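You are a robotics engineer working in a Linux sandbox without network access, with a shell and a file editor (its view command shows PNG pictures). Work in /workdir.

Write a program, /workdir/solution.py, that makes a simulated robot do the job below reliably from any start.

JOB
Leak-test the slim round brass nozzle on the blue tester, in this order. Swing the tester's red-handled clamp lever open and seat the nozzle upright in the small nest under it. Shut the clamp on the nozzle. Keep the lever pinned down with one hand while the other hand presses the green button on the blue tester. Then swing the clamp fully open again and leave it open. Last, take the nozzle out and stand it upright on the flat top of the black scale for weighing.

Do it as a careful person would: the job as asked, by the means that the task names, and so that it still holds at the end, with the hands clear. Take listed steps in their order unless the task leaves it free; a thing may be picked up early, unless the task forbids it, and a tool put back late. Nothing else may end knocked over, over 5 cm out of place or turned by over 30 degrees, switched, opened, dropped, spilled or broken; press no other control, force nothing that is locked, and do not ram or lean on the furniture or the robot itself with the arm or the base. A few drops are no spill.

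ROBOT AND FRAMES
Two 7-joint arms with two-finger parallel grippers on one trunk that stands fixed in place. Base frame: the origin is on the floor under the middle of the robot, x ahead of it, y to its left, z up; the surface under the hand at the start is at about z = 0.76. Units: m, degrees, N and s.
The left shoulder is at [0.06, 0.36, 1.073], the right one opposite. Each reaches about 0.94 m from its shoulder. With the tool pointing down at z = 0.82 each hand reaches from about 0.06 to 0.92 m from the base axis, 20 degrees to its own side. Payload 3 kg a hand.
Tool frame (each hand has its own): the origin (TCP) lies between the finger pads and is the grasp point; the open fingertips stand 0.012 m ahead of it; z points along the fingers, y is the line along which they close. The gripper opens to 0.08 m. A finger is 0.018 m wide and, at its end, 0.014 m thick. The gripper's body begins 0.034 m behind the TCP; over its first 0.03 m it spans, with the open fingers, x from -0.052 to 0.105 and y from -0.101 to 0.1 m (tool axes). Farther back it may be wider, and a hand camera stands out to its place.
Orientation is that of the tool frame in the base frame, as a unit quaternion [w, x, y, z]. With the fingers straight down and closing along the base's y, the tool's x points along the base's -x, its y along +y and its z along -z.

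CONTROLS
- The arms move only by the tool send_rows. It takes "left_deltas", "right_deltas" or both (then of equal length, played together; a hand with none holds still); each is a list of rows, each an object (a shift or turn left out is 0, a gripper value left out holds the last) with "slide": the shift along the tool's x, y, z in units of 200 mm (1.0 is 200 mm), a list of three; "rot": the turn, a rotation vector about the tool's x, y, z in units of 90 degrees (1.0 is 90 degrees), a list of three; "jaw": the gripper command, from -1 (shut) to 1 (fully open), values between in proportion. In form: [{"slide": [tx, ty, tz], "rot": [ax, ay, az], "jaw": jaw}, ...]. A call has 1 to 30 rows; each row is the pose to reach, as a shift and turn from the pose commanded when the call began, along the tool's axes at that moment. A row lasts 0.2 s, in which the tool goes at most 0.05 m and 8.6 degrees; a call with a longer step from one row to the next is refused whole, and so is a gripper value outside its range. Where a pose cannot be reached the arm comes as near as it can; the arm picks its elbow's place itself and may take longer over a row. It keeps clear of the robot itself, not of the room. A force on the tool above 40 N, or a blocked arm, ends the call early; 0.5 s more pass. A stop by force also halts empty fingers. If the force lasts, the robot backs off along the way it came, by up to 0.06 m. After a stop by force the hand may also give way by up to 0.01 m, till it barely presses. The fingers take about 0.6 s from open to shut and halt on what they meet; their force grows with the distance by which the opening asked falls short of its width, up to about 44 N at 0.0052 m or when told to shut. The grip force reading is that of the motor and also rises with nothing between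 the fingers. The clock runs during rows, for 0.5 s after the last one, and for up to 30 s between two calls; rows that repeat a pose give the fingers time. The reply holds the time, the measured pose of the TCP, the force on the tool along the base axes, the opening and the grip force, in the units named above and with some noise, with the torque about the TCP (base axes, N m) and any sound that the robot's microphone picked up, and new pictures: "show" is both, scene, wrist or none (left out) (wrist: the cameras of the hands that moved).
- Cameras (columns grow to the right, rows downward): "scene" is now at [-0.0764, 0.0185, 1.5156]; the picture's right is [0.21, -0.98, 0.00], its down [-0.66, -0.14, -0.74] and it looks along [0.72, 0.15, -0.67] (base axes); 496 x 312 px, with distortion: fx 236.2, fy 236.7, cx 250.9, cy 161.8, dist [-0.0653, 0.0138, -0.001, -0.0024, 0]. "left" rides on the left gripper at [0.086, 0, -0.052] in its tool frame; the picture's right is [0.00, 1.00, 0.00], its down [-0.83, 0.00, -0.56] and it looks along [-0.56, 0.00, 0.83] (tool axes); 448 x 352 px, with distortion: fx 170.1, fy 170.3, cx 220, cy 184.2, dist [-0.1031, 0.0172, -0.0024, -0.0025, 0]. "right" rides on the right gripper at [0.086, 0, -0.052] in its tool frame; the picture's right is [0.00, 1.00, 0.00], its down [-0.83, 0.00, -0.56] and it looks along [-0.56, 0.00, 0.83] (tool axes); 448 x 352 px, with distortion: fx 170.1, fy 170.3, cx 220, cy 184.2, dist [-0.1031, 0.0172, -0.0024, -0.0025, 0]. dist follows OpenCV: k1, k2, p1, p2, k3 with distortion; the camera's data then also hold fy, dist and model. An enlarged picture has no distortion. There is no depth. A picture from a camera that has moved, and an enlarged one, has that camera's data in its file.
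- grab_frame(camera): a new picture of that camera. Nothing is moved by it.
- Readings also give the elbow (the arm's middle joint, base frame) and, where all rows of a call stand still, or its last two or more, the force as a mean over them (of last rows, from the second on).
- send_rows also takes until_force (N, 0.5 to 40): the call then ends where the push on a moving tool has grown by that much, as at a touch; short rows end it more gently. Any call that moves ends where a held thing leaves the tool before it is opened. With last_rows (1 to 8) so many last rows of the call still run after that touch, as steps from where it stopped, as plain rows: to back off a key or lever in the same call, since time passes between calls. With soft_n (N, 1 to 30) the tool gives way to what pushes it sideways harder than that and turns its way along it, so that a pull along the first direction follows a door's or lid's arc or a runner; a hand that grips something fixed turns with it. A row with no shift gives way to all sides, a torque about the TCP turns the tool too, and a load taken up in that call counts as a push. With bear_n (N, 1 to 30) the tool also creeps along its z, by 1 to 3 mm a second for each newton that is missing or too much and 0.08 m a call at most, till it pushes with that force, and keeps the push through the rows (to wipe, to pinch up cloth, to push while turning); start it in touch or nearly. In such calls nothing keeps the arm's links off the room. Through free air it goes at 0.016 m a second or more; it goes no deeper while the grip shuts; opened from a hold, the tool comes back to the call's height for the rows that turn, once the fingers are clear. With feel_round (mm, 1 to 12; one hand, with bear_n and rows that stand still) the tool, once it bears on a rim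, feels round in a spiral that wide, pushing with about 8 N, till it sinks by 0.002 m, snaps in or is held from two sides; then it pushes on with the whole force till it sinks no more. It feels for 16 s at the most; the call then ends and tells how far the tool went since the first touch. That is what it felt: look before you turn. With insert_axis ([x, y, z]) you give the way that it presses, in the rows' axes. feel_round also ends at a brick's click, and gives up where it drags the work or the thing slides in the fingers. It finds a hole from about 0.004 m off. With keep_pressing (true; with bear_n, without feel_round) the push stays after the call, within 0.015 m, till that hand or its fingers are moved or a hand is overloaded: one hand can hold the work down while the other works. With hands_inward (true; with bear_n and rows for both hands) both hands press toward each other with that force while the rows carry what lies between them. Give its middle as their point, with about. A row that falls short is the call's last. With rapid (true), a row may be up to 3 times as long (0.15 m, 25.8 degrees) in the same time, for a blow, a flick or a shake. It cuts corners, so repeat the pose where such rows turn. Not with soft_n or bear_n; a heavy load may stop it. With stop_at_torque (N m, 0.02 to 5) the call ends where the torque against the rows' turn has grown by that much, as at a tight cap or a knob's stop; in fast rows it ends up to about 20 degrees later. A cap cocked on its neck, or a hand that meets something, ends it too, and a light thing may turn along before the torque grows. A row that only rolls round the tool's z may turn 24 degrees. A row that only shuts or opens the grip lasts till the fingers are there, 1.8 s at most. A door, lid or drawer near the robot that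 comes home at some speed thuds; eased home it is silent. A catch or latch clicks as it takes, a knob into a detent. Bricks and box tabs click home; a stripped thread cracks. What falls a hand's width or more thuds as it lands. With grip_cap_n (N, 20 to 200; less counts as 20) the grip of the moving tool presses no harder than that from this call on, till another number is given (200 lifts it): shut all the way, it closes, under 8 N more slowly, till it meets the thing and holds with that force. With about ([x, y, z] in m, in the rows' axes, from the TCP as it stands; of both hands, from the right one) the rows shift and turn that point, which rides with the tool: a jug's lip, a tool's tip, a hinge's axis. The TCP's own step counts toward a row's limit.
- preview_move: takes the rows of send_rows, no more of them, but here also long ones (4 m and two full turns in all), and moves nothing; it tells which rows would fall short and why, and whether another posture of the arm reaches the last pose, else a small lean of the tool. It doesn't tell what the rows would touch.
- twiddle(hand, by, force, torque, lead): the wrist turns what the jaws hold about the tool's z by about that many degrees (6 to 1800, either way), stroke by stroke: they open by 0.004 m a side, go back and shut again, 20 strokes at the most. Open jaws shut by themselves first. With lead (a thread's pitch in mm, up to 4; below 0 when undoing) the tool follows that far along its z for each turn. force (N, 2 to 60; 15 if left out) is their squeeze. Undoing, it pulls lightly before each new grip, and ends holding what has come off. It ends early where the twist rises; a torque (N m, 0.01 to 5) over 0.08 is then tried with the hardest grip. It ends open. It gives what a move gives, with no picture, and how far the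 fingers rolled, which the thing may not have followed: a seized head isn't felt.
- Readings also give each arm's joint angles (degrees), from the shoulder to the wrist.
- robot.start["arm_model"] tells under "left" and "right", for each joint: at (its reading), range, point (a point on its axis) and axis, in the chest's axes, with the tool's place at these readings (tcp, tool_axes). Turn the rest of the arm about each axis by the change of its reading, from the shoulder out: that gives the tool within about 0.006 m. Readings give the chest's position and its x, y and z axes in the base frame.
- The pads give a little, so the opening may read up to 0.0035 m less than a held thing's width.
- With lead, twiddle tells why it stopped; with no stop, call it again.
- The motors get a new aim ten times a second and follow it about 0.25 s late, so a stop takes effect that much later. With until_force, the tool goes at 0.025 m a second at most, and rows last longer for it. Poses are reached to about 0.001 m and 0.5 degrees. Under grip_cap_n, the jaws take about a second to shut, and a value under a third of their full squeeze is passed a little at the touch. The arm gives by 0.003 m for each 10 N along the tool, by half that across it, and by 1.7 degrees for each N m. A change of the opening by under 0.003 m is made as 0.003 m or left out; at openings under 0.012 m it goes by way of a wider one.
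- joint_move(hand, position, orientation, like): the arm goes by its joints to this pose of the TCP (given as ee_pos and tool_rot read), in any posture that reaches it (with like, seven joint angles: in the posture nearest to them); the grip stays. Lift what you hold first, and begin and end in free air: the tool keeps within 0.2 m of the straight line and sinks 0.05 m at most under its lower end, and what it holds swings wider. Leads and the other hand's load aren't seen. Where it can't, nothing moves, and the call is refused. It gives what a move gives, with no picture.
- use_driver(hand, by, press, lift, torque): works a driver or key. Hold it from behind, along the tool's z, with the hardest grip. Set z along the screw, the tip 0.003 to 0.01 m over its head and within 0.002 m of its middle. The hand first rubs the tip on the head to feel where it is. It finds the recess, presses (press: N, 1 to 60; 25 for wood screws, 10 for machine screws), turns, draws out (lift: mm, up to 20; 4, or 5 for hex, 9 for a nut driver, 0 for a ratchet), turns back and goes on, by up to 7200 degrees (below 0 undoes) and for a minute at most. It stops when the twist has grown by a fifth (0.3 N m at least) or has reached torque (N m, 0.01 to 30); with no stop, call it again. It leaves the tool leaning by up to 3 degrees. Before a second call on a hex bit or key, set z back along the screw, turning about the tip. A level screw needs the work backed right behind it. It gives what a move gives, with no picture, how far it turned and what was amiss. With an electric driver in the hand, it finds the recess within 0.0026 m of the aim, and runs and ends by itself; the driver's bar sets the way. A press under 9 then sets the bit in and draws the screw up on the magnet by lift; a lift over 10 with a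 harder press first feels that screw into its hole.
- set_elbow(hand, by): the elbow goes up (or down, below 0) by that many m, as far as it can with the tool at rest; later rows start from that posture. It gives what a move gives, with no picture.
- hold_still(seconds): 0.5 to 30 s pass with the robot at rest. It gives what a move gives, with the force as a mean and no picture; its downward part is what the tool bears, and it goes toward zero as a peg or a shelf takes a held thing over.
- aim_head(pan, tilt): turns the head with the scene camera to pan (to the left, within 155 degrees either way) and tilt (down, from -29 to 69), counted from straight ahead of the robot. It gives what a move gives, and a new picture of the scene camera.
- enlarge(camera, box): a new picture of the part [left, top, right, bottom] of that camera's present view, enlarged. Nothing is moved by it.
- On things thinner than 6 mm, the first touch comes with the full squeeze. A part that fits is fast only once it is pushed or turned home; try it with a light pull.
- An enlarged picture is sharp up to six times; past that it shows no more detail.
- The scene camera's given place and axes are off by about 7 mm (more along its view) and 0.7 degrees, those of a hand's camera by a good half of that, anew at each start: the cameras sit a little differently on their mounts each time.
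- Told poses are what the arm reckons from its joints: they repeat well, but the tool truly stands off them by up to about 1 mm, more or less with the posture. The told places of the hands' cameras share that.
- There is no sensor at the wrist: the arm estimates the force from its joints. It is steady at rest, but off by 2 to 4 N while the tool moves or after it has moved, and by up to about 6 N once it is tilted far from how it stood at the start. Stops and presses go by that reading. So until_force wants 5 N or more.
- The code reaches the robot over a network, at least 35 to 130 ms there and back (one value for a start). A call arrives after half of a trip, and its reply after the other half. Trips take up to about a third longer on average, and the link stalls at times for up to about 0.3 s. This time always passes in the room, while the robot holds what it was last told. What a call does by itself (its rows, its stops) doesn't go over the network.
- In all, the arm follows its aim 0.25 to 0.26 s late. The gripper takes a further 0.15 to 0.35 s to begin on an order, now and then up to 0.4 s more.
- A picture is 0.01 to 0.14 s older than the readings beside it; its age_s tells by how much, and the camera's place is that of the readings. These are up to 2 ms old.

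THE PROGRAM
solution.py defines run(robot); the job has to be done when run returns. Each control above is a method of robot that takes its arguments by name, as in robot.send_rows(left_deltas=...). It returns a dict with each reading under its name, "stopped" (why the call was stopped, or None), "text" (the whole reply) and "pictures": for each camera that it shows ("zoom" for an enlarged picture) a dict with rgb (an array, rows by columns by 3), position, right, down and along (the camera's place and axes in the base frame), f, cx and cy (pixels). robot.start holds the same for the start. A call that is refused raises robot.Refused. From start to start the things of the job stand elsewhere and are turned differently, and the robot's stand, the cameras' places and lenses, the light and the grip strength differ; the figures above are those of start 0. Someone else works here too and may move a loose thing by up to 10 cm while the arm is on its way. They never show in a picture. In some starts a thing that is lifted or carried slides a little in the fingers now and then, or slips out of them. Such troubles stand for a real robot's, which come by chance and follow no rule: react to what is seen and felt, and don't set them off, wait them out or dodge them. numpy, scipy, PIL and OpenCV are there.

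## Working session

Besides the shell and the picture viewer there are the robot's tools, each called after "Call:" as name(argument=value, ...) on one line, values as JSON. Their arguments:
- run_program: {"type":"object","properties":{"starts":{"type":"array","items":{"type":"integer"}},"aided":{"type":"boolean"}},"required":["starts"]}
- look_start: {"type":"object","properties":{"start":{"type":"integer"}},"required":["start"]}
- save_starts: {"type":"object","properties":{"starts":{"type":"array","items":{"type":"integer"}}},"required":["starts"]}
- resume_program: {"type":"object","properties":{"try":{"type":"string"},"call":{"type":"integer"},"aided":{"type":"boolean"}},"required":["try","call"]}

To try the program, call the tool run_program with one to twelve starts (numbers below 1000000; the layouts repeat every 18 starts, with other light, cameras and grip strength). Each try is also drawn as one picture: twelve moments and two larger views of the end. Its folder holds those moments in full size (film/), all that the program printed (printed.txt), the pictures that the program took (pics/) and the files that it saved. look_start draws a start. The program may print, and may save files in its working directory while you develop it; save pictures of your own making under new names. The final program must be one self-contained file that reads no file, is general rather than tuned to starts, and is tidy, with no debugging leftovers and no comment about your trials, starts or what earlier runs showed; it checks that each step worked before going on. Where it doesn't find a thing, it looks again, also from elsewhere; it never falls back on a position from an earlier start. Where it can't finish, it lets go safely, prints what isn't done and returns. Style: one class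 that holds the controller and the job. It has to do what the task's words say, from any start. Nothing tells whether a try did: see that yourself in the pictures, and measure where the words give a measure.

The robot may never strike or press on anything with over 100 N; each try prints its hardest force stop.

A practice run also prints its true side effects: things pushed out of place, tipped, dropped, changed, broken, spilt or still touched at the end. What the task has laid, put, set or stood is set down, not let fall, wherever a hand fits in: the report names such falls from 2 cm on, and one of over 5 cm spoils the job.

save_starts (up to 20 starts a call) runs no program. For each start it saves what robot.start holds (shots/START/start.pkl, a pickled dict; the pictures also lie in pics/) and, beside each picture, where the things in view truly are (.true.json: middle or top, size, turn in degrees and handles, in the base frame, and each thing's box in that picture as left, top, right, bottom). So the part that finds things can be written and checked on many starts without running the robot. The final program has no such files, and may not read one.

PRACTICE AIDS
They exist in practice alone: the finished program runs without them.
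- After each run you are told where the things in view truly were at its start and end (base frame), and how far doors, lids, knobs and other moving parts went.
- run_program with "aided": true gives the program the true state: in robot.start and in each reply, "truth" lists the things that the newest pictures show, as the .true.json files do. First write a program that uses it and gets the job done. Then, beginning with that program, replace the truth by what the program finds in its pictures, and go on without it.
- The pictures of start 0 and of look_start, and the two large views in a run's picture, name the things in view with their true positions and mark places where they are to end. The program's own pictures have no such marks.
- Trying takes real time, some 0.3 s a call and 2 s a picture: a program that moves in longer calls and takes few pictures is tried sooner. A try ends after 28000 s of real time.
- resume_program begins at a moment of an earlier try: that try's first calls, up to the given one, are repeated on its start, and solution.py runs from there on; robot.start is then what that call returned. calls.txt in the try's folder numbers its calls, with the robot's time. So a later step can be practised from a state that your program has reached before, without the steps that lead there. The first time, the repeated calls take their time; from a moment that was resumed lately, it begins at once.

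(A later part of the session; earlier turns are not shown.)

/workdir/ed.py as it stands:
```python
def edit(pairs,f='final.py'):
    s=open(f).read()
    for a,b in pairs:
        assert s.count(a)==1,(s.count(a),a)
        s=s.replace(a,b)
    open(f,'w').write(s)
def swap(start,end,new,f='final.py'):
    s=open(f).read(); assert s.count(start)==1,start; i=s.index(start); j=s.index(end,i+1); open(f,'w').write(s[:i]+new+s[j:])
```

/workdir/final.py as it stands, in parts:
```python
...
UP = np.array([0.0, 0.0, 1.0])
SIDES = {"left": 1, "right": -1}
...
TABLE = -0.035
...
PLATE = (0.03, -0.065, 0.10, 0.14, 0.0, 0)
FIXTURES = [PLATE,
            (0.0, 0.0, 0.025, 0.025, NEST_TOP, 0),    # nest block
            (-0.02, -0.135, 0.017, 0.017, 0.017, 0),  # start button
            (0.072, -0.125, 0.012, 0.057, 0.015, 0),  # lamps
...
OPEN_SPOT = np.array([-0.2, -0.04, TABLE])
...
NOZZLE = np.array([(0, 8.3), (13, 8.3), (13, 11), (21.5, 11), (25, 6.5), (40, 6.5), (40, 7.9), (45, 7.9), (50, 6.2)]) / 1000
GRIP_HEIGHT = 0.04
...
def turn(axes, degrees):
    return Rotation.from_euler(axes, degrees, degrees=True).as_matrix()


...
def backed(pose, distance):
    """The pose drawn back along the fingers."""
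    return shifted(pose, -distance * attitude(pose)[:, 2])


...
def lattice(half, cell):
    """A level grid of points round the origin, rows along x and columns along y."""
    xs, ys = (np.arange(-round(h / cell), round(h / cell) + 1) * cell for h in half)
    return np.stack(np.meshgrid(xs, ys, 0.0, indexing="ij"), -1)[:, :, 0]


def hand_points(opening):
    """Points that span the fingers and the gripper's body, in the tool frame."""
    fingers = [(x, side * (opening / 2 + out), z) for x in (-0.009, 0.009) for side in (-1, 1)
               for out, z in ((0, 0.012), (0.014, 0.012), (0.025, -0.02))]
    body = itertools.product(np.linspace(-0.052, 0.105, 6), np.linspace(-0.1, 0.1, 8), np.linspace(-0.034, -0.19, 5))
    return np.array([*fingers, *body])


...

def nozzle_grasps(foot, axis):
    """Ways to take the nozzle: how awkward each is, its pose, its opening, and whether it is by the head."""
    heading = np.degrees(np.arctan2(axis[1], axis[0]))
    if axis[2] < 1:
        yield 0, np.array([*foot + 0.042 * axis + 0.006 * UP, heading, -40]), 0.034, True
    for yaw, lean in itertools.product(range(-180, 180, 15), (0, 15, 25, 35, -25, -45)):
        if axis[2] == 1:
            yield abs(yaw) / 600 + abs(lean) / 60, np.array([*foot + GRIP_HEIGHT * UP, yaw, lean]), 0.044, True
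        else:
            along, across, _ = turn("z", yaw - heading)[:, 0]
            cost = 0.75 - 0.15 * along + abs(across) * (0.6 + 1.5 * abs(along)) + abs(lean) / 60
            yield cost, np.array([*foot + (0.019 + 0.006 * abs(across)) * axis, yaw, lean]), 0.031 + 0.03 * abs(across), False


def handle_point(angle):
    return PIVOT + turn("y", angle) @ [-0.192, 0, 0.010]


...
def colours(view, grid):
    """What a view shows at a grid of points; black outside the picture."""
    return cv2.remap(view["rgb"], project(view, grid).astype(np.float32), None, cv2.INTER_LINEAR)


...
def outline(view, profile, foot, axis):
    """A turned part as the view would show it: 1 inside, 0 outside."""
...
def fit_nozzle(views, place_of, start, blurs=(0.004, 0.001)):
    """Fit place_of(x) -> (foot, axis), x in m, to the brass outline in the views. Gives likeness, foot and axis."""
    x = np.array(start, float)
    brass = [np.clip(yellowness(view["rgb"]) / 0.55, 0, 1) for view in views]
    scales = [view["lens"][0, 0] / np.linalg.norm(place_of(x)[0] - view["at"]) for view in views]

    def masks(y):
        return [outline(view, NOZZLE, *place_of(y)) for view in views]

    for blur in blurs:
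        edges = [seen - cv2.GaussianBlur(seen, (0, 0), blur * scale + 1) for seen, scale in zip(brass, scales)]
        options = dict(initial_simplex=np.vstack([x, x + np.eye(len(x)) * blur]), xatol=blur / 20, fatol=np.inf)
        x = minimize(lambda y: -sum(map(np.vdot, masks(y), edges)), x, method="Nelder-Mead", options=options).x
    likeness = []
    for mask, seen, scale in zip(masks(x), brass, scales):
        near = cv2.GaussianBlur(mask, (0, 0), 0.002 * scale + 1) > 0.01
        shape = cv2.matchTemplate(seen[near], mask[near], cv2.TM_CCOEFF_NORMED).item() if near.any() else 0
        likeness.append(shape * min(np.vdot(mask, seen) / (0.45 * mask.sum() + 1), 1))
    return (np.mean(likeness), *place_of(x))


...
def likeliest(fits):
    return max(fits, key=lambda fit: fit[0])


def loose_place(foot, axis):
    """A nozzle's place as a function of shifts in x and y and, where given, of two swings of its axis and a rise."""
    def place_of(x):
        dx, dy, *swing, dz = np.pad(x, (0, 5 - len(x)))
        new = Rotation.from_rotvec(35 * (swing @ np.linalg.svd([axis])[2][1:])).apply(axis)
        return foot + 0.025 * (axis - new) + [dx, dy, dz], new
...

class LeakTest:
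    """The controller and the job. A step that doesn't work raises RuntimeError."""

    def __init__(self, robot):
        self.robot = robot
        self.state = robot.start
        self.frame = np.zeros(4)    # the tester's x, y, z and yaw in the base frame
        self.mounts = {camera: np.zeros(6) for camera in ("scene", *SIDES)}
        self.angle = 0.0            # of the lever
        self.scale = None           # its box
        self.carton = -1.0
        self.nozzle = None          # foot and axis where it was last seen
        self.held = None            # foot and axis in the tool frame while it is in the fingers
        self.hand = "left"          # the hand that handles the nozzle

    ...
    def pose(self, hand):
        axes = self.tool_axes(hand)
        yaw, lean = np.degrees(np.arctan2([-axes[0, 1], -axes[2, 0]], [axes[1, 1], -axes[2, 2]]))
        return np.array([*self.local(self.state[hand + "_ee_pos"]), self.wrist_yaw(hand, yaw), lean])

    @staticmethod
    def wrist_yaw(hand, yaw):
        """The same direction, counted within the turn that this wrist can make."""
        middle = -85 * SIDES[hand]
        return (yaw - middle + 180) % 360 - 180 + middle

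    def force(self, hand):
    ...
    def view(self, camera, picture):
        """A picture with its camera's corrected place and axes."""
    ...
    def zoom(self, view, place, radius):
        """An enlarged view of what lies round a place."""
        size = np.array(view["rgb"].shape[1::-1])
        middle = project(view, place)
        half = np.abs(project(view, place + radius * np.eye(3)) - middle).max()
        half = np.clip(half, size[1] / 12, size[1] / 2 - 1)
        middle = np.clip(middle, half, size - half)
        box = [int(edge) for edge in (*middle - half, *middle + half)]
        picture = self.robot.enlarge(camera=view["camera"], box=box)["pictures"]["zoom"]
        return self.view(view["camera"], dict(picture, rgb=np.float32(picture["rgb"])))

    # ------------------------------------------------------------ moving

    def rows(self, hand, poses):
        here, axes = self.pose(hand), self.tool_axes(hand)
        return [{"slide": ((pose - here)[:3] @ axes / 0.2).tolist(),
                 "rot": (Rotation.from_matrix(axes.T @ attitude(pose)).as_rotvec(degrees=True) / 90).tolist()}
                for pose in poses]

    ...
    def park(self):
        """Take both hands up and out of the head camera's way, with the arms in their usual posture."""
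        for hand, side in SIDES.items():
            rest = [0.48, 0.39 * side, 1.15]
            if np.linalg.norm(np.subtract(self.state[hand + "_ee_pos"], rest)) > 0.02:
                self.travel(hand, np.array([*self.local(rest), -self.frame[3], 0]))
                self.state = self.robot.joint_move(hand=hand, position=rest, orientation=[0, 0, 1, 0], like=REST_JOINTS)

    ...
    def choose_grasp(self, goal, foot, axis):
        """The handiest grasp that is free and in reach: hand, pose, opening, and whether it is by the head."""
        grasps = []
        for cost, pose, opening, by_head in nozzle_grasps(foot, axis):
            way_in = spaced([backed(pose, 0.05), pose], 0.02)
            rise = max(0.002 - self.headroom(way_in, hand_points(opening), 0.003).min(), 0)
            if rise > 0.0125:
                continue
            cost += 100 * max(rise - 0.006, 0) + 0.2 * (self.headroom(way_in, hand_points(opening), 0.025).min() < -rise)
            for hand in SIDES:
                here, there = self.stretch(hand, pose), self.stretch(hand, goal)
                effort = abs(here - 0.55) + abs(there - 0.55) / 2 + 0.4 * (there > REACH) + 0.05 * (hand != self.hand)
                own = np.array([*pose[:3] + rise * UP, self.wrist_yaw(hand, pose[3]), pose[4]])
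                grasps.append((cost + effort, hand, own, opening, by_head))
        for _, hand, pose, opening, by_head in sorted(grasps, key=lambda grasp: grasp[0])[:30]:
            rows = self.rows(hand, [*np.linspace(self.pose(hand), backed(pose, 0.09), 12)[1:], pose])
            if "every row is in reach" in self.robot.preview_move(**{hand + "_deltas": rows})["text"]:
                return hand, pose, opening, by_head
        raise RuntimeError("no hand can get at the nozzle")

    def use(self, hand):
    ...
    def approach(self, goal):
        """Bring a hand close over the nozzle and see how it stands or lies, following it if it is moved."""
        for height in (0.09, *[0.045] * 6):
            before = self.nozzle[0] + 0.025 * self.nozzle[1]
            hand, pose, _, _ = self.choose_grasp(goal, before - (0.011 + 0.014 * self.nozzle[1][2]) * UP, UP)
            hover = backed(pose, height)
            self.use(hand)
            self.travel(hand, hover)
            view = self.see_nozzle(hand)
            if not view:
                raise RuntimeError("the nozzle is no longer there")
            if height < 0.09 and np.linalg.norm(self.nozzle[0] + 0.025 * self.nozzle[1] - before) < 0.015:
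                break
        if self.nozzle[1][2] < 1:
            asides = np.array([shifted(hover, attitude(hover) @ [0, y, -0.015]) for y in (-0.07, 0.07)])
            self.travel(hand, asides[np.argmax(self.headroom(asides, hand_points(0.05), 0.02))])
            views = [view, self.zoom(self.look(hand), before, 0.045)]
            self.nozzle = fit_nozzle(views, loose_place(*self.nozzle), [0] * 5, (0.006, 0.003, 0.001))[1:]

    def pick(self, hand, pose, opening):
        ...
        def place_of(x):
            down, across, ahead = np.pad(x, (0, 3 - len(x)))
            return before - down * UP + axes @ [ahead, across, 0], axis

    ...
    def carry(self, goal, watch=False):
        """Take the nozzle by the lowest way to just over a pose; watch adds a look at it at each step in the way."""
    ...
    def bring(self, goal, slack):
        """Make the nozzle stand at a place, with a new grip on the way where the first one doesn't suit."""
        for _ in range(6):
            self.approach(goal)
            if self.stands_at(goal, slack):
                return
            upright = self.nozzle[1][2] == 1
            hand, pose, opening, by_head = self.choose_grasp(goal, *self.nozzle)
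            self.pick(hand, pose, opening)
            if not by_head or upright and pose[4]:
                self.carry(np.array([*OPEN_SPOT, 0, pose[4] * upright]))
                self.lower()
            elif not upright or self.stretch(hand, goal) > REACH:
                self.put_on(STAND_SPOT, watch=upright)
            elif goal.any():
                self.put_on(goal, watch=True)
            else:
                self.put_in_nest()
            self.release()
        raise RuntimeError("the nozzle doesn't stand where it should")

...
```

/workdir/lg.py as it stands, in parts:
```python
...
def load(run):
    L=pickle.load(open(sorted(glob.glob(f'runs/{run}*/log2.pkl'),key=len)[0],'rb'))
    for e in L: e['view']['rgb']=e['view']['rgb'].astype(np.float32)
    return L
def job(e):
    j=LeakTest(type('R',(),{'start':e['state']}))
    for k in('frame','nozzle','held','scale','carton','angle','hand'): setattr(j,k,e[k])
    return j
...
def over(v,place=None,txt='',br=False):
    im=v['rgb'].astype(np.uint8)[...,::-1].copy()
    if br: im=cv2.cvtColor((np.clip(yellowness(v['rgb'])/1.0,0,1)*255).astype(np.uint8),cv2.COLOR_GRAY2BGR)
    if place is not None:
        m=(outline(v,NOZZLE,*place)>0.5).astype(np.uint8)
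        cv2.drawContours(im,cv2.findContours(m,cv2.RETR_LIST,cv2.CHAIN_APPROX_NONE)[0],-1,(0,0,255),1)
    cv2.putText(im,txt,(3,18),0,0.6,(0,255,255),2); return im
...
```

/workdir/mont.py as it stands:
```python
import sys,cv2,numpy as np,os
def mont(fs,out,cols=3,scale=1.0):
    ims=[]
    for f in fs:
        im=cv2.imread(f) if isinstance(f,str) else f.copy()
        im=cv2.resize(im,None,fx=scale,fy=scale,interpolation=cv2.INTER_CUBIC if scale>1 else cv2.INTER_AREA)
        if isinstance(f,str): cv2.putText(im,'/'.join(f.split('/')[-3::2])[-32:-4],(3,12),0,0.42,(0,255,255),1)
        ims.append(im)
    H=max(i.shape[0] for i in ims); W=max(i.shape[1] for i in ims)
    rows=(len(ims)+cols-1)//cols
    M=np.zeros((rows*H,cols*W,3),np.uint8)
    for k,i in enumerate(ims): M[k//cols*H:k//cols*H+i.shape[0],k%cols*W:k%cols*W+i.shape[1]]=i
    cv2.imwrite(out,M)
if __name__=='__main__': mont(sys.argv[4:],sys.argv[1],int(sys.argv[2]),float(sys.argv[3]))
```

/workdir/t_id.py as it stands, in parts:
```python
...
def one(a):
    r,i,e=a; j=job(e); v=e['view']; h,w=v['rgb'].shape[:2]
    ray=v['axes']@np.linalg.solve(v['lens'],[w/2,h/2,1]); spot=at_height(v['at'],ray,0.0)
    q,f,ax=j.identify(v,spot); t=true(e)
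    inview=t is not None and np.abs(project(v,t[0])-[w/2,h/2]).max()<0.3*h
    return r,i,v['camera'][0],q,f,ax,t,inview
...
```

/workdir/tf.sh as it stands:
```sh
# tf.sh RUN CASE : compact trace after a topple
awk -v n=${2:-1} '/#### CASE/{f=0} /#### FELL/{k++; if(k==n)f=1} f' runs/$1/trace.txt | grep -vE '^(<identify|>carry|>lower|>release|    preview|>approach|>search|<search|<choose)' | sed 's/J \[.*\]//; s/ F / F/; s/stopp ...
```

```bash
cd /workdir; bash tf.sh 015_start20 1 | head -42; echo; grep -h -B14 'closed on nothing' runs/015_start23/trace.txt | grep -vE 'preview|identify|!seat' | sed 's/J \[.*\]//' | cut -c1-160
```

```text
#### FELL [('[-0.0535, 0.0512, 0.0107]', 97)]
>seat_nozzle () call112
[49]<see_nozzle view ([-0.0485, 0.0283, 0.013] [-0.1441, 0.9863, -0.0798]) TRUE [('[-0.0535, 0.0512, 0.0107]', 97)]
[51]<see_nozzle view ([-0.0514, 0.0285, 0.0151] [-0.0435, 0.9858, -0.1622]) TRUE [('[-0.0535, 0.0512, 0.0107]', 97)]
[53]<see_nozzle view ([-0.0508, 0.0284, 0.0158] [-0.0582, 0.9796, -0.1922]) TRUE [('[-0.0535, 0.0512, 0.0107]', 97)]
[55]<approach None ([-0.0494, 0.0282, 0.0118] [-0.0876, 0.9903, -0.1081]) TRUE [('[-0.0535, 0.0512, 0.0107]', 97)]
>pick (left [-0.0511, 0.0476, 0.014, 90.0, 0.0] 0.03364) call135
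    139 l t 202.1 [-51.5, 47.7, 14.0] [90.2, -0.0] F[0.3, 0.8, 2.6] op 0.0213 26.9   
<pick ([0.0195, -0.002, 0.0023] [-0.9905, 0.0852, 0.1078]) foot [-0.0494, 0.0282, 0.0118] TRUE [('[-0.0535, 0.0512, 0.0107]', 97)]
    140 l t 203.9 [-51.7, 47.3, 26.4] [90.2, -0.0] F[0.6, 0.7, -2.1] op 0.0213 27.1   
    141 l t 206.7 [-90.9, 47.4, 23.4] [90.2, 0.0] F[1.2, 0.9, 0.5] op 0.0213 26.6   
    142 l t 208.5 [-105.5, 48.0, 3.1] [90.2, 0.1] F[1.0, -0.4, 2.9] op 0.0 21.0  stopped in row 5 (left hand): the held thing left the tool; the comma
!carry ('the left arm stopped: stopped in row 5 (left hand): the held thing left the tool; the commanded pose is now the measured one')
!seat_nozzle ('the left arm stopped: stopped in row 5 (left hand): the held thing left the tool; the commanded pose is now the measured one')
>let_go () call142
    143 l t 209.9 [-105.6, 47.9, 3.0] [90.2, -0.1] F[0.6, -0.1, 2.7] op 0.025 0.1   
    144 l t 211.9 [-105.9, 48.4, 48.1] [90.2, -0.1] F[1.3, 0.5, 0.3] op 0.025 0.1   
>seat_nozzle () call148
[59]<see_nozzle view ([-0.1023, 0.028, -0.0236] [-0.0867, 0.9961, -0.016]) TRUE [('[-0.1045, 0.0521, -0.0243]', 97)]
[61]<see_nozzle view ([-0.1034, 0.0288, -0.0222] [-0.0279, 0.9969, -0.0733]) TRUE [('[-0.1045, 0.0521, -0.0243]', 97)]
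[63]<see_nozzle view ([-0.1037, 0.0287, -0.0215] [-0.0168, 0.9949, -0.0995]) TRUE [('[-0.1045, 0.0521, -0.0243]', 97)]
[65]<approach None ([-0.1027, 0.0284, -0.0237] [-0.0254, 0.9969, -0.0745]) TRUE [('[-0.1045, 0.0521, -0.0243]', 97)]
>pick (left [-0.1032, 0.0475, -0.018, 90.0, 0.0] 0.03177) call164
    167 l t 244.2 [-103.0, 47.3, -7.3] [89.9, -0.0] F[-0.7, 2.1, 1.9] op 0.0318 0.0  ST changed by as much as was asked; the commanded pose now lies o
!pick ('the fingers met something on the way to the nozzle')
!seat_nozzle ('the fingers met something on the way to the nozzle')
>let_go () call167
>seat_nozzle () call171
[69]<see_nozzle view ([-0.1024, 0.0278, -0.0235] [-0.0835, 0.9963, -0.0182]) TRUE [('[-0.1045, 0.0521, -0.0243]', 97)]
[71]<see_nozzle view ([-0.1042, 0.0287, -0.0204] [0.0038, 0.9898, -0.1427]) TRUE [('[-0.1045, 0.0521, -0.0243]', 97)]
[73]<see_nozzle view ([-0.1055, 0.0289, -0.0193] [0.0416, 0.981, -0.1894]) TRUE [('[-0.1045, 0.0521, -0.0243]', 97)]
[75]<approach None ([-0.1029, 0.0284, -0.0232] [-0.02, 0.9951, -0.097]) TRUE [('[-0.1045, 0.0521, -0.0243]', 97)]
>pick (left [-0.1033, 0.0475, -0.018, 90.0, 0.0] 0.0316) call187
    190 l t 276.6 [-104.0, 46.9, -9.7] [90.1, 0.2] F[0.9, 0.9, 0.9] op 0.0317 0.1  ST changed by as much as was asked; the commanded pose now lies on 
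!pick ('the fingers met something on the way to the nozzle')
!seat_nozzle ('the fingers met something on the way to the nozzle')
>let_go () call190
>seat_nozzle () call194
[79]<see_nozzle view ([-0.1021, 0.028, -0.0238] [-0.0934, 0.9956, -0.0095]) TRUE [('[-0.1045, 0.0521, -0.0243]', 97)]
[81]<see_nozzle view ([-0.1034, 0.0287, -0.022] [-0.0272, 0.9965, -0.0785]) TRUE [('[-0.1045, 0.0521, -0.0243]', 97)]
[83]<see_nozzle view ([-0.1046, 0.0287, -0.0205] [0.0164, 0.9897, -0.1419]) TRUE [('[-0.1045, 0.0521, -0.0243]', 97)]
[85]<approach None ([-0.1031, 0.0286, -0.023] [-0.0256, 0.9963, -0.082]) TRUE [('[-0.1045, 0.0521, -0.0243]', 97)]

    119 l t 181.5 [-51.5, 162.9, 67.1] [0.1, -0.0] F [1.5, 1.6, -0.2] op 0.0399 0.1   
    pic 47 left
<see_nozzle view ([-0.0496, 0.1878, -0.0037] [-0.0839, -0.9922, -0.092]) TRUE [('[-0.0516, 0.1631, -0.0068]', 91)]
    122 l t 184.3 [-50.5, 233.4, 82.0] [-0.0, -0.0] F [1.4, 2.8, 0.0] op 0.0399 0.1   
    pic 49 left
<approach None ([-0.0481, 0.1877, -0.0061] [-0.1222, -0.9921, -0.0277]) TRUE [('[-0.0516, 0.1631, -0.0068]', 91)]
<choose_grasp (left [-0.0532, 0.1461, 0.0094, -97.0196, -40.0] 0.034 True)
>pick (left [-0.0532, 0.1461, 0.0094, -97.0196, -40.0] 0.034) call125
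    126 l t 186.2 [-50.4, 233.3, 82.0] [-0.0, -0.0] F [1.4, 2.9, 0.1] op 0.034 0.0   
    127 l t 192.8 [-57.0, 116.7, 44.4] [-96.9, -39.6] F [-0.1, 2.5, 0.9] op 0.034 0.1   
    128 l t 193.5 [-57.0, 117.8, 44.3] [-96.9, -40.2] F [2.0, 3.3, 0.5] op 0.034 0.0   
    129 l t 196.7 [-52.4, 145.9, 9.6] [-97.3, -40.2] F [2.1, 3.1, -0.1] op 0.034 0.0   
    130 l t 198.2 [-51.9, 144.2, 12.0] [-97.4, -40.1] F [1.3, 2.2, 6.0] op 0.0 25.4   
!pick RuntimeError('the fingers closed on nothing')
--
    348 r t 496.2 [-43.8, -64.2, 86.7] [-0.4, -0.1] F [1.5, 1.2, 1.2] op 0.0399 0.0   
    pic 139 right
<see_nozzle view ([-0.0458, -0.0391, 0.0148] [0.0376, -0.9877, -0.1514]) TRUE [('[-0.0443, -0.0639, 0.0102]', 97)]
    351 r t 498.9 [-43.7, 5.0, 102.2] [0.1, -0.1] F [1.4, -1.1, 0.6] op 0.0399 0.0   
    pic 141 right
<approach None ([-0.0455, -0.0393, 0.0147] [0.0348, -0.9868, -0.1581]) TRUE [('[-0.0443, -0.0639, 0.0102]', 97)]
<choose_grasp (right [-0.044, -0.0808, 0.0264, -87.9811, -40.0] 0.034 True)
>pick (right [-0.044, -0.0808, 0.0264, -87.9811, -40.0] 0.034) call354
    355 r t 500.6 [-43.7, 5.0, 102.2] [0.1, -0.1] F [1.4, -1.1, 0.8] op 0.034 0.1   
    356 r t 507.2 [-43.3, -108.9, 61.6] [-87.9, -39.9] F [-0.2, 2.6, 1.1] op 0.034 0.0   
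    357 r t 508.0 [-43.4, -110.2, 60.4] [-87.9, -39.9] F [1.4, 2.5, 2.1] op 0.034 0.0   
    358 r t 510.9 [-43.3, -81.3, 26.3] [-87.9, -39.9] F [0.5, 0.9, 2.5] op 0.034 0.0   
    359 r t 512.5 [-42.3, -82.1, 30.3] [-87.9, -39.9] F [0.7, 0.0, 12.8] op 0.0 25.2   
!pick RuntimeError('the fingers closed on nothing')
```

```bash
cd /workdir && grep -h -B9 -m1 'limit at 40' runs/015_start23/trace.txt | grep -vE 'preview|identify|!seat' | cut -c1-170; echo;  grep -h -B7 -E '^!(carry|approach|pick)' runs/015_start19/trace.txt | grep -vE 'preview|!seat|choose' | cut -c1-170; grep '####' runs/015_start19/trace.txt
```

```text
    326 r t 464.9 [-45.4, 4.0, 100.7] [-0.0, 0.0] F [1.8, -1.1, -1.1] op 0.0399 0.0 J [18, 13, 18, 131, -7, 37, 41]  
    pic 131 right
<approach None ([-0.0463, -0.0413, 0.0116] [0.0225, -0.9989, -0.041]) TRUE [('[-0.0463, -0.0659, 0.0102]', 92)]
<choose_grasp (right [-0.0453, -0.0833, 0.0264, -88.7111, -40.0] 0.034 True)
>pick (right [-0.0453, -0.0833, 0.0264, -88.7111, -40.0] 0.034) call329
    330 r t 466.7 [-45.5, 4.8, 101.0] [0.1, -0.3] F [1.2, 0.2, -0.8] op 0.034 0.1 J [18, 14, 18, 131, -7, 37, 41]  
    331 r t 473.2 [-44.6, -112.3, 60.9] [-89.1, -39.9] F [1.9, 1.6, 2.3] op 0.034 0.1 J [3, 12, 14, 142, 72, 37, 42]  
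    332 r t 474.2 [-44.5, -112.3, 60.8] [-88.4, -40.0] F [2.1, 1.9, 3.0] op 0.034 0.0 J [3, 12, 14, 142, 71, 38, 43]  
    333 r t 477.4 [-45.5, -83.5, 26.4] [-88.5, -40.1] F [0.8, 0.1, 2.9] op 0.034 0.1 J [5, 19, 16, 139, 76, 33, 39]  
    334 r t 478.5 [-44.7, -84.4, 30.4] [-88.4, -39.9] F [1.9, 0.7, 2.2] op 0.0 25.6 J [5, 19, 16, 139, 76, 34, 39] stopped in row 1 (right hand): the force on the tool pa

    259 l t 448.7 [3.9, 119.3, -16.8] [-60.0, 14.9] F [1.5, 0.5, 1.4] op 0.0611 0.1 J [-29, 45, 45, 129, -70, 19, 11]  
    260 l t 450.4 [3.9, 119.3, -16.6] [-60.0, 14.9] F [1.5, 0.5, 1.5] op 0.0218 28.1 J [-29, 45, 45, 129, -70, 19, 11]  
<pick ([-0.0007, -0.024, -0.0043] [0.037, 0.9816, 0.1871]) foot [-0.0172, 0.1076, -0.0123] TRUE [('[-0.005, 0.1145, -0.0081]', 12)]
>carry ([-0.2, -0.04, -0.035, 0.0, 0.0]) call260
    261 l t 452.6 [3.5, 119.2, 7.2] [-60.0, 14.9] F [0.4, 0.0, 0.1] op 0.0215 28.3 J [-33, 43, 50, 131, -67, 21, 9]  
    262 l t 457.1 [-30.5, 92.1, 25.9] [-60.0, 14.9] F [-1.6, 0.6, -0.5] op 0.0215 27.8 J [-32, 38, 52, 135, -66, 20, 14]  
    263 l t 461.3 [-89.9, 46.2, 25.6] [-60.0, 15.1] F [0.8, 1.8, 1.2] op 0.0141 27.8 J [-24, 35, 51, 139, -71, 17, 27]  
!carry RuntimeError('the nozzle has slipped in the fingers')
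--
    pic 129 left
<identify (0.1641 [0.0522, -0.0409, 0.0179] [0.4028, -0.8732, -0.2743])
    pic 130 left
<identify (0 [0.1466, -0.0385, -0.01] [0.0, 0.0, 1.0])
    pic 131 left
<identify (0 [0.1457, -0.038, -0.01] [0.0, 0.0, 1.0])
<see_nozzle None ([-0.0051, 0.1101, -0.0316] [-0.002, 0.006, 1.0]) TRUE [('[0.1341, 0.1962, -0.0231]', 97)]
!approach RuntimeError('the nozzle is no longer there')
--
    390 l t 652.7 [117.3, 201.2, -7.4] [-195.1, -39.6] F [-0.1, 0.0, -2.9] op 0.0144 28.0 J [-12, 41, 22, 111, -148, 10, -48]  
    391 l t 657.1 [40.2, 201.0, 8.6] [-195.1, -40.0] F [0.8, 0.1, -2.2] op 0.0144 28.1 J [-17, 31, 29, 127, -154, 16, -39]  
    392 l t 665.1 [-55.8, 200.5, 15.8] [-169.7, -26.9] F [0.3, 1.3, -1.4] op 0.0144 27.6 J [-11, 18, 27, 144, -108, 19, -52]  
    393 l t 671.7 [-55.9, 201.8, 28.4] [-126.2, -5.9] F [0.8, 0.1, 0.0] op 0.0144 27.8 J [-20, 17, 37, 146, -41, 24, -72]  
    394 l t 678.2 [-56.0, 199.7, 36.0] [-83.4, 15.0] F [-1.9, 0.8, -0.5] op 0.0144 28.1 J [-39, 20, 52, 151, -6, 12, -67]  
    395 l t 684.8 [-55.3, 201.8, 39.2] [-40.3, 36.3] F [0.0, -1.1, -1.9] op 0.0144 28.0 J [-36, 31, 49, 161, 3, -33, -41]  
    396 l t 686.0 [-55.3, 201.5, 39.8] [-39.6, 36.0] F [0.9, 0.2, -1.5] op 0.0144 28.1 J [-33, 29, 46, 161, 0, -33, -36]  
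!carry RuntimeError('the left arm fell short')
--
    pic 196 left
<approach None ([-0.0137, 0.109, -0.0265] [0.8577, 0.5043, -0.0999]) TRUE [('[-0.008, 0.1145, -0.0081]', 12)]
>pick (left [0.0077, 0.1216, -0.021, -60.0, 0.0] 0.061) call523
    524 l t 866.8 [-6.8, 167.0, 73.6] [-0.2, 0.2] F [-1.3, 1.2, -0.1] op 0.0607 0.0 J [45, 14, -22, 136, 10, 31, 16]  
    525 l t 870.4 [8.2, 122.1, 23.8] [-59.7, 0.1] F [0.1, 1.3, 0.3] op 0.0607 0.0 J [36, 24, -9, 129, 9, 27, -40]  
    526 l t 873.0 [9.0, 120.7, -16.7] [-59.7, 0.1] F [-0.7, 0.1, 0.1] op 0.0607 0.0 J [35, 30, -8, 128, 10, 23, -41] stopped in row 10 (left hand): the force on the tool 
!pick RuntimeError('the fingers met something on the way to the nozzle')
--
    568 l t 926.6 [-7.3, 104.0, 26.6] [-90.3, -0.0] F [-0.7, 0.4, 0.2] op 0.0337 0.0 J [18, 23, 10, 131, -9, 27, -55]  
    569 l t 929.4 [-7.5, 104.4, -16.9] [-89.7, -0.0] F [-0.8, 0.6, 2.2] op 0.0337 0.1 J [19, 29, 8, 129, -10, 23, -54] stopped in row 11 (left hand): the force on the too
    570 l t 930.8 [-7.5, 104.4, -16.9] [-89.7, -0.0] F [-0.8, 0.6, 1.4] op 0.0211 27.7 J [19, 29, 8, 129, -10, 23, -54]  
<pick ([0.0188, -0.0015, -0.0046] [-0.9423, 0.0904, 0.3223]) foot [-0.0092, 0.1232, -0.0123] TRUE [('[-0.008, 0.1145, -0.0081]', 12)]
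>carry ([-0.2, -0.04, -0.035, 0.0, 0.0]) call570
    571 l t 933.9 [-7.5, 104.6, 28.3] [-89.7, -0.0] F [0.8, -0.7, -2.7] op 0.0211 27.6 J [17, 23, 11, 130, -8, 28, -55]  
    572 l t 937.7 [-82.4, 104.2, 29.6] [-89.7, 0.0] F [-0.8, -0.7, 1.3] op 0.0 22.0 J [20, 15, 12, 144, -9, 22, -50] stopped in row 11 (left hand): the held thing left th
!carry RuntimeError('the left arm stopped: stopped in row 11 (left hand): the held thing left the tool; the commanded pose is now the measured one')
--
>pick (left [-0.0941, 0.0938, -0.0076, -187.933, -40.0] 0.034) call594
    595 l t 963.5 [-59.0, 159.0, 64.9] [-14.6, -0.1] F [0.8, -0.9, -1.1] op 0.034 0.1 J [10, 9, 16, 145, -5, 27, 15]  
    596 l t 970.0 [-120.8, 99.5, 27.9] [-182.4, -38.7] F [0.0, -0.3, -1.3] op 0.034 0.2 J [18, 13, 19, 148, -120, 28, -31]  
    597 l t 971.4 [-122.5, 98.6, 26.8] [-187.8, -40.0] F [-0.3, 0.4, -2.2] op 0.034 0.1 J [18, 13, 19, 148, -128, 28, -29]  
    598 l t 974.3 [-94.0, 93.5, -7.9] [-188.1, -40.1] F [-1.0, 1.3, 0.8] op 0.034 0.0 J [17, 22, 18, 142, -134, 30, -27]  
    599 l t 975.5 [-93.9, 93.0, -3.4] [-188.2, -40.1] F [-1.7, 0.0, 3.1] op 0.0 22.2 J [17, 21, 18, 142, -133, 30, -27] stopped in row 1 (left hand): the force on the too
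!pick RuntimeError('the left arm stopped: stopped in row 1 (left hand): the force on the tool passed its limit at 40 N (the readings are from after the stop); the command
--
>pick (left [-0.0921, 0.0936, -0.0076, -188.6309, -40.0] 0.034) call624
    625 l t 1003.9 [-39.3, 151.2, 65.7] [-30.0, -0.1] F [0.1, 0.2, -0.2] op 0.034 0.2 J [8, 12, 17, 141, -8, 28, 1]  
    626 l t 1010.5 [-121.2, 97.8, 26.6] [-188.7, -39.6] F [0.9, -0.6, -2.0] op 0.034 0.1 J [16, 13, 20, 148, -130, 27, -28]  
    627 l t 1011.4 [-120.5, 98.1, 26.8] [-188.7, -40.3] F [-0.4, -0.1, -2.1] op 0.034 0.1 J [16, 13, 20, 148, -130, 28, -28]  
    628 l t 1014.4 [-92.8, 94.2, -7.1] [-188.7, -40.3] F [-0.2, -0.8, 0.2] op 0.034 0.0 J [16, 22, 19, 142, -134, 30, -27]  
    629 l t 1015.7 [-93.6, 93.2, -3.3] [-188.7, -40.3] F [-3.2, 0.7, 10.6] op 0.0 21.3 J [16, 21, 19, 142, -134, 30, -27]  
!pick RuntimeError('the fingers closed on nothing')
#### CASE gap [-0.0053, 0.11, -0.035] -59
#### CASE gap [-0.0078, 0.11, -0.035] -88
#### CASE wall [-0.1041, -0.0479, -0.035] -153
#### FELL [('[-0.1474, -0.0572, -0.0231]', 90)]
```

```bash
cd /workdir && awk '/#### CASE carton/{g=1} g&&/#### FELL/{f=1} f' runs/015_start23/trace.txt | head -24 | cut -c1-150; python - <<'E'
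from lg import *
L=load('015_start23')
I=[i for i,e in enumerate(L) if e['tag']=='see_nozzle' and not e['zoom'] and e['view']['camera']!='scene'][-1]
ims=[over(L[I]['view'],None,str(I)),over(L[I+1]['view']),over(L[I+1]['view'],None,'',True)]
v=[e['view'] for e in L if e['tag']=='survey' and e['view']['camera']=='left'][0]
j=job(L[-1]); 
for k in (0,):
    g=lattice((0.14,0.22),0.0008)+[0.03,-0.065,-0.031]
    vv=[e['view'] for e in L if e['tag']=='see_lever' and e['zoom']][1]
    im=colours(vv,g).astype(np.uint8)[::-1,::-1,::-1].copy()
    for y in (0.075,0.105,-0.205,-0.235): c=int((0.155-y)/0.0008); im[::4,c]=(0,0,255)
    for x in (-0.07,0.13): c=int((0.17-x)/0.0008); im[c,::4]=(0,0,255)
    ims.append(im)
mont(ims,'pics/a.png',2,1.0)
E
```

```text
#### FELL [('[-0.192, -0.2641, -0.0108]', 0)]
    564 r t 783.5 [-56.4, -340.9, 354.7] [0.2, 0.5] F [0.6, 1.4, 0.0] op 0.0396 0.1 J [128, 34, -141, 132, 22, 76, -23]  
>seat_nozzle () call565
>search_bench () call565
    pic 212 scene
<identify (1.033 [-0.1915, -0.2645, -0.035] [0.0, 0.0, 1.0])
<see_nozzle view ([-0.1915, -0.2645, -0.035] [0.0, 0.0, 1.0]) TRUE [('[-0.192, -0.2641, -0.0108]', 0)]
<search (-0.063 0.231 0.11 0.085 -0.017 0) -0.316
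>approach ([0.0, 0.0, 0.0]) call569
<choose_grasp (left [-0.1915, -0.2645, 0.005, -90.0, 25.0] 0.044 True)
    571 l t 796.5 [-192.7, -227.0, 86.8] [-89.9, 25.0] F [1.3, 2.2, -0.3] op 0.0393 0.1 J [40, 36, 26, 110, -8, 15, -24]  
    572 l t 797.5 [-191.4, -226.0, 86.5] [-90.3, 25.0] F [1.5, 1.2, -0.5] op 0.0393 0.1 J [39, 36, 27, 110, -8, 15, -25]  
    pic 214 left
<identify (0.4097 [-0.1906, -0.3039, -0.035] [0.0, 0.0, 1.0])
    pic 215 left
<identify (0.4069 [-0.1907, -0.3036, -0.035] [0.0, 0.0, 1.0])
    pic 216 left
<identify (0.4166 [-0.1906, -0.3039, -0.035] [0.0, 0.0, 1.0])
    pic 217 left
<identify (0.4287 [-0.2025, -0.199, -0.021] [-0.0432, 0.9918, -0.1202])
    pic 218 left
<identify (0.2702 [-0.0904, -0.3263, -0.035] [0.0, 0.0, 1.0])
    pic 219 left
<identify (0.274 [-0.137, -0.3263, -0.035] [0.0, 0.0, 1.0])
```

View /workdir/pics/a.png

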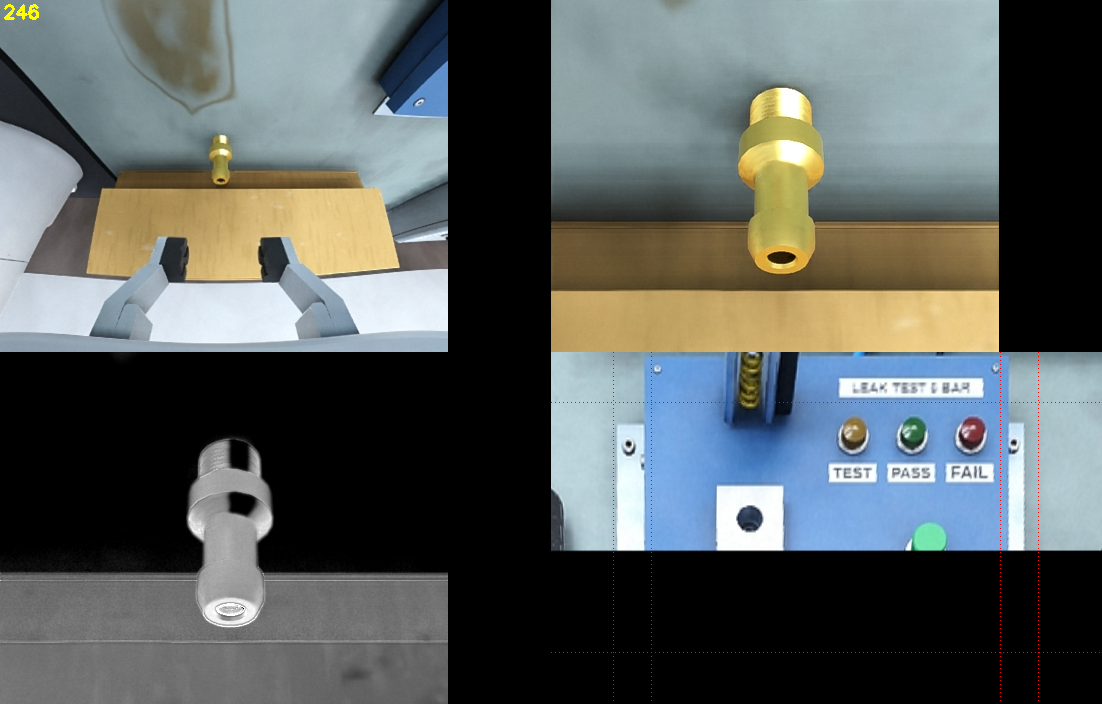

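```bash
cd /workdir && python - <<'E'
from ed import *
edit([("""FIXTURES = [PLATE,
""","""FIXTURES = [PLATE,
            (0.03, -0.065, 0.085, 0.166, -0.03, 0),   # side flanges
"""),
("((0, 0.012), (0.014, 0.012), (0.025, -0.02))]","np.array([(0, 12), (14, 12), (15, 4), (17, -4), (22, -12), (31, -22)]) / 1000]"),
("self.carton = -1.0","self.carton = -5.0          # the y of its near side"),
("""        picture = self.robot.enlarge(camera=view["camera"], box=box)["pictures"]["zoom"]
        return self.view(view["camera"], dict(picture, rgb=np.float32(picture["rgb"])))
""","""        picture = self.robot.enlarge(camera=view["camera"], box=box)["pictures"]["zoom"]
        return self.without_carton(self.view(view["camera"], dict(picture, rgb=np.float32(picture["rgb"]))))

    def without_carton(self, view):
        \"\"\"An enlarged view with the carton blacked out, as it has the colour of brass.\"\"\"
        a, b, c = np.cross([1, 0, 0], [0, self.carton + 0.004, TABLE] - view["at"]) @ view["axes"] @ np.linalg.inv(view["lens"])
        rows, columns = np.indices(view["rgb"].shape[:2])
        view["rgb"][a * columns + b * rows + c < 0] = 0
        return view
"""),
("""        return [outline(view, NOZZLE, *place_of(y)) for view in views]
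""","""        return [outline(view, NOZZLE, *place_of(y)) * shown for view, shown in zip(views, known)]
"""),
("""    scales = [view["lens"]""","""    known = [view["rgb"].any(-1) for view in views]
    scales = [view["lens"]"""),
("""            rows = self.rows(hand, [*np.linspace(self.pose(hand), backed(pose, 0.09), 12)[1:], pose])
            if "every row is in reach" in self.robot.preview_move(**{hand + "_deltas": rows})["text"]:
                return hand, pose, opening, by_head
        raise RuntimeError("no hand can get at the nozzle")
""","""            if self.reaches(hand, pose):
                return hand, pose, opening, by_head
        raise RuntimeError("no hand can get at the nozzle")

    def reaches(self, hand, pose):
        \"\"\"Whether a hand can come in to a pose. The other arm is parked if it is in the way.\"\"\"
        for _ in range(2):
            rows = self.rows(hand, [*np.linspace(self.pose(hand), backed(pose, 0.09), 12)[1:], pose])
            verdict = self.robot.preview_move(**{hand + "_deltas": rows})["text"]
            if "other arm" not in verdict:
                break
            self.park()
        return "every row is in reach" in verdict
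"""),
("""            self.nozzle = fit_nozzle(views, loose_place(*self.nozzle), [0] * 5, (0.006, 0.003, 0.001))[1:]
""","""            self.nozzle = triangulate(views, *self.nozzle)
"""),
("""class LeakTest:""",'''def triangulate(views, foot, axis):
    """The nozzle's foot and axis from several views, whatever it rests on."""
    starts = [loose_place(foot + 0.025 * (axis - way), way) for way in (axis, -axis, UP)]
    _, foot, axis = likeliest(fit_nozzle(views, start, [0] * 5, (0.006, 0.003, 0.001)) for start in starts)
    return (foot + GRIP_HEIGHT * (axis - UP), UP) if axis[2] > 0.93 else (foot, axis)


class LeakTest:'''),
("""                self.carry(np.array([*OPEN_SPOT, 0, pose[4] * upright]))
""","""                yaw = 0 if upright else self.wrist_yaw(hand, pose[3] - heading_of(self.nozzle[1]), 130)
                self.carry(np.array([*OPEN_SPOT, yaw, pose[4] * upright]))
"""),
("""    def wrist_yaw(hand, yaw):
        \"\"\"The same direction, counted within the turn that this wrist can make.\"\"\"
        middle = -85 * SIDES[hand]
        return (yaw - middle + 180) % 360 - 180 + middle
""","""    def wrist_yaw(hand, yaw, limit=180):
        \"\"\"The same direction, counted within the turn that this wrist can make either way from its middle.\"\"\"
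        middle = -85 * SIDES[hand]
        return np.clip((yaw - middle + 180) % 360 - 180, -limit, limit) + middle
""")])
swap("def nozzle_grasps(","def handle_point",'''def heading_of(axis):
    return np.degrees(np.arctan2(axis[1], axis[0]))


def nozzle_grasps(foot, axis):
    """Ways to take the nozzle: how awkward each is, its pose, its opening, and whether it is by the head."""
    attitudes = itertools.product(range(-180, 180, 15), (0, 15, 25, 35, -25, -45))
    if axis[2] == 1:
        for yaw, lean in attitudes:
            yield abs(yaw) / 600 + abs(lean) / 60, np.array([*foot + GRIP_HEIGHT * UP, yaw, lean]), 0.044, True
        return
    if abs(heading_of(axis)) < 70 and np.linalg.norm(foot - OPEN_SPOT) < 0.08:
        yield -0.5, np.array([*foot + 0.042 * axis, heading_of(axis), -40]), 0.036, True
    for (yaw, lean), aside in itertools.product(attitudes, (0, -0.005, 0.005)):
        along, across, _ = turn("z", yaw - heading_of(axis))[:, 0]
        cost = 0.75 - 0.15 * along + abs(across) * (0.6 + 1.5 * abs(along)) + abs(lean) / 60 + 60 * abs(aside)
        place = foot + (0.019 + 0.006 * abs(across)) * axis + turn("z", yaw)[:, 0] * aside
        yield cost, np.array([*place, yaw, lean]), 0.032 + 0.029 * abs(across), False


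''')
E
sed -i "s/r,i,e=a; j=job(e); v=e\['view'\]/r,i,e=a; j=job(e); v=j.without_carton(e['view'])/" t_id.py; time OMP_NUM_THREADS=1 python t_id.py 015 | cut -c1-200 | tail -50
```

```text
015_start19 82 l q 0.81 tilt 92/12 err 22 [-0.005  0.114 -0.008]
015_start19 84 l q 0.85 tilt 104/12 err 25 [-0.005  0.114 -0.008]
015_start19 86 l q 0.81 tilt 95/12 err 21 [-0.005  0.114 -0.008]
015_start19 88 l q 0.85 tilt 105/12 err 25 [-0.005  0.114 -0.008]
015_start19 90 l q 0.81 tilt 94/12 err 21 [-0.005  0.114 -0.008]
015_start19 108 l q 0.91 tilt 91/66 err 9 [-0.004  0.124 -0.016]
015_start19 110 l q 0.89 tilt 70/66 err 9 [-0.004  0.124 -0.016]
015_start19 128 l q 0.55 tilt 126/97 err 23 [ 0.134  0.196 -0.023]
015_start19 164 l q 0.89 tilt 85/66 err 9 [ 0.001  0.125 -0.016]
015_start19 166 l q 0.87 tilt 71/66 err 9 [ 0.001  0.125 -0.016]
015_start19 182 l q 0.82 tilt 119/12 err 20 [-0.008  0.114 -0.008]
015_start19 184 l q 0.86 tilt 110/12 err 23 [-0.008  0.114 -0.008]
015_start19 186 l q 0.81 tilt 94/12 err 22 [-0.008  0.114 -0.008]
015_start19 188 l q 0.87 tilt 107/12 err 24 [-0.008  0.114 -0.008]
015_start19 190 l q 0.81 tilt 94/12 err 22 [-0.008  0.114 -0.008]
015_start19 192 l q 0.87 tilt 107/12 err 24 [-0.008  0.114 -0.008]
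015_start19 194 l q 0.81 tilt 95/12 err 22 [-0.008  0.114 -0.008]
015_start19 200 s q 0.91 tilt 97/12 err 20 [-0.008  0.114 -0.008]
015_start19 202 l q 0.87 tilt 131/12 err 20 [-0.008  0.114 -0.008]
015_start19 204 l q 0.81 tilt 96/12 err 22 [-0.008  0.114 -0.008]
015_start19 206 l q 0.87 tilt 107/12 err 23 [-0.008  0.114 -0.008]
015_start19 208 l q 0.82 tilt 93/12 err 22 [-0.008  0.114 -0.008]
015_start19 210 l q 0.87 tilt 105/12 err 24 [-0.008  0.114 -0.008]
015_start19 212 l q 0.81 tilt 94/12 err 22 [-0.008  0.114 -0.008]
015_start19 214 l q 0.87 tilt 106/12 err 24 [-0.008  0.114 -0.008]
015_start20 44 s q 0.78 tilt 95/97 err 2 [-0.053  0.051  0.011]
015_start20 45 s q 0.75 tilt 95/97 err 3 [-0.053  0.051  0.011]
015_start20 48 s q 0.74 tilt 95/97 err 2 [-0.053  0.051  0.011]
015_start23 95 r q 0.79 tilt 0/0 err 2 [-0.001  0.001  0.024]
015_start23 108 r q 0.78 tilt 0/0 err 2 [-0.001  0.001  0.024]
015_start23 173 r q 0.78 tilt 0/0 err 2 [-0.     0.001  0.024]
015_start23 186 r q 0.79 tilt 0/0 err 2 [-0.     0.001  0.024]
015_start23 189 r q 0.79 tilt 0/0 err 2 [-0.     0.001  0.024]
015_start23 214 l q 0.84 tilt 96/0 err 19 [-0.192 -0.264 -0.011]
015_start23 215 l q 0.83 tilt 94/0 err 19 [-0.192 -0.264 -0.011]
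015_start23 217 l q 0.87 tilt 95/0 err 19 [-0.192 -0.264 -0.011]
015_start23 225 l q 0.83 tilt 93/0 err 19 [-0.192 -0.264 -0.011]
015_start23 226 l q 0.85 tilt 94/0 err 19 [-0.192 -0.264 -0.011]
015_start23 229 l q 0.88 tilt 96/0 err 19 [-0.192 -0.264 -0.011]
015_start23 236 l q 0.84 tilt 94/0 err 19 [-0.192 -0.264 -0.011]
015_start23 237 l q 0.83 tilt 93/0 err 19 [-0.192 -0.264 -0.011]
015_start23 240 l q 0.87 tilt 94/0 err 19 [-0.192 -0.264 -0.011]
015_start23 247 l q 0.83 tilt 93/0 err 20 [-0.192 -0.264 -0.011]
015_start23 248 l q 0.83 tilt 94/0 err 19 [-0.192 -0.264 -0.011]
015_start25 24 l q 0.51 tilt 108/0 err 29 [-0.309 -0.232 -0.011]
015_start25 26 l q 0.59 tilt 0/0 err 46 [-0.309 -0.232 -0.011]
015_start25 52 l q 0.85 tilt 88/0 err 20 [-0.219 -0.253 -0.011]
U 114 0.51 0.59 0.78 0.78 0.79 0.79 0.79 0.82 0.83 0.83 0.83 0.83
L 107 0.55 0.74 0.75 0.78 0.81 0.81 0.81 0.81 0.81 0.81 0.81 0.81 0.81 0.81 0.81 0.81 0.81 0.81 0.82 0.82
F 28 [(0.88, '01523', 249), (0.88, '01523', 238), (0.87, '01523', 227), (0.87, '01523', 216), (0.16, '01519', 129), (0.05, '01519', 126), (0.0, '01525', 188), (0.0, '01525', 115), (0.0, '01525', 53), 
real	1m53.169s
user	3m35.368s
sys	0m2.200s
```

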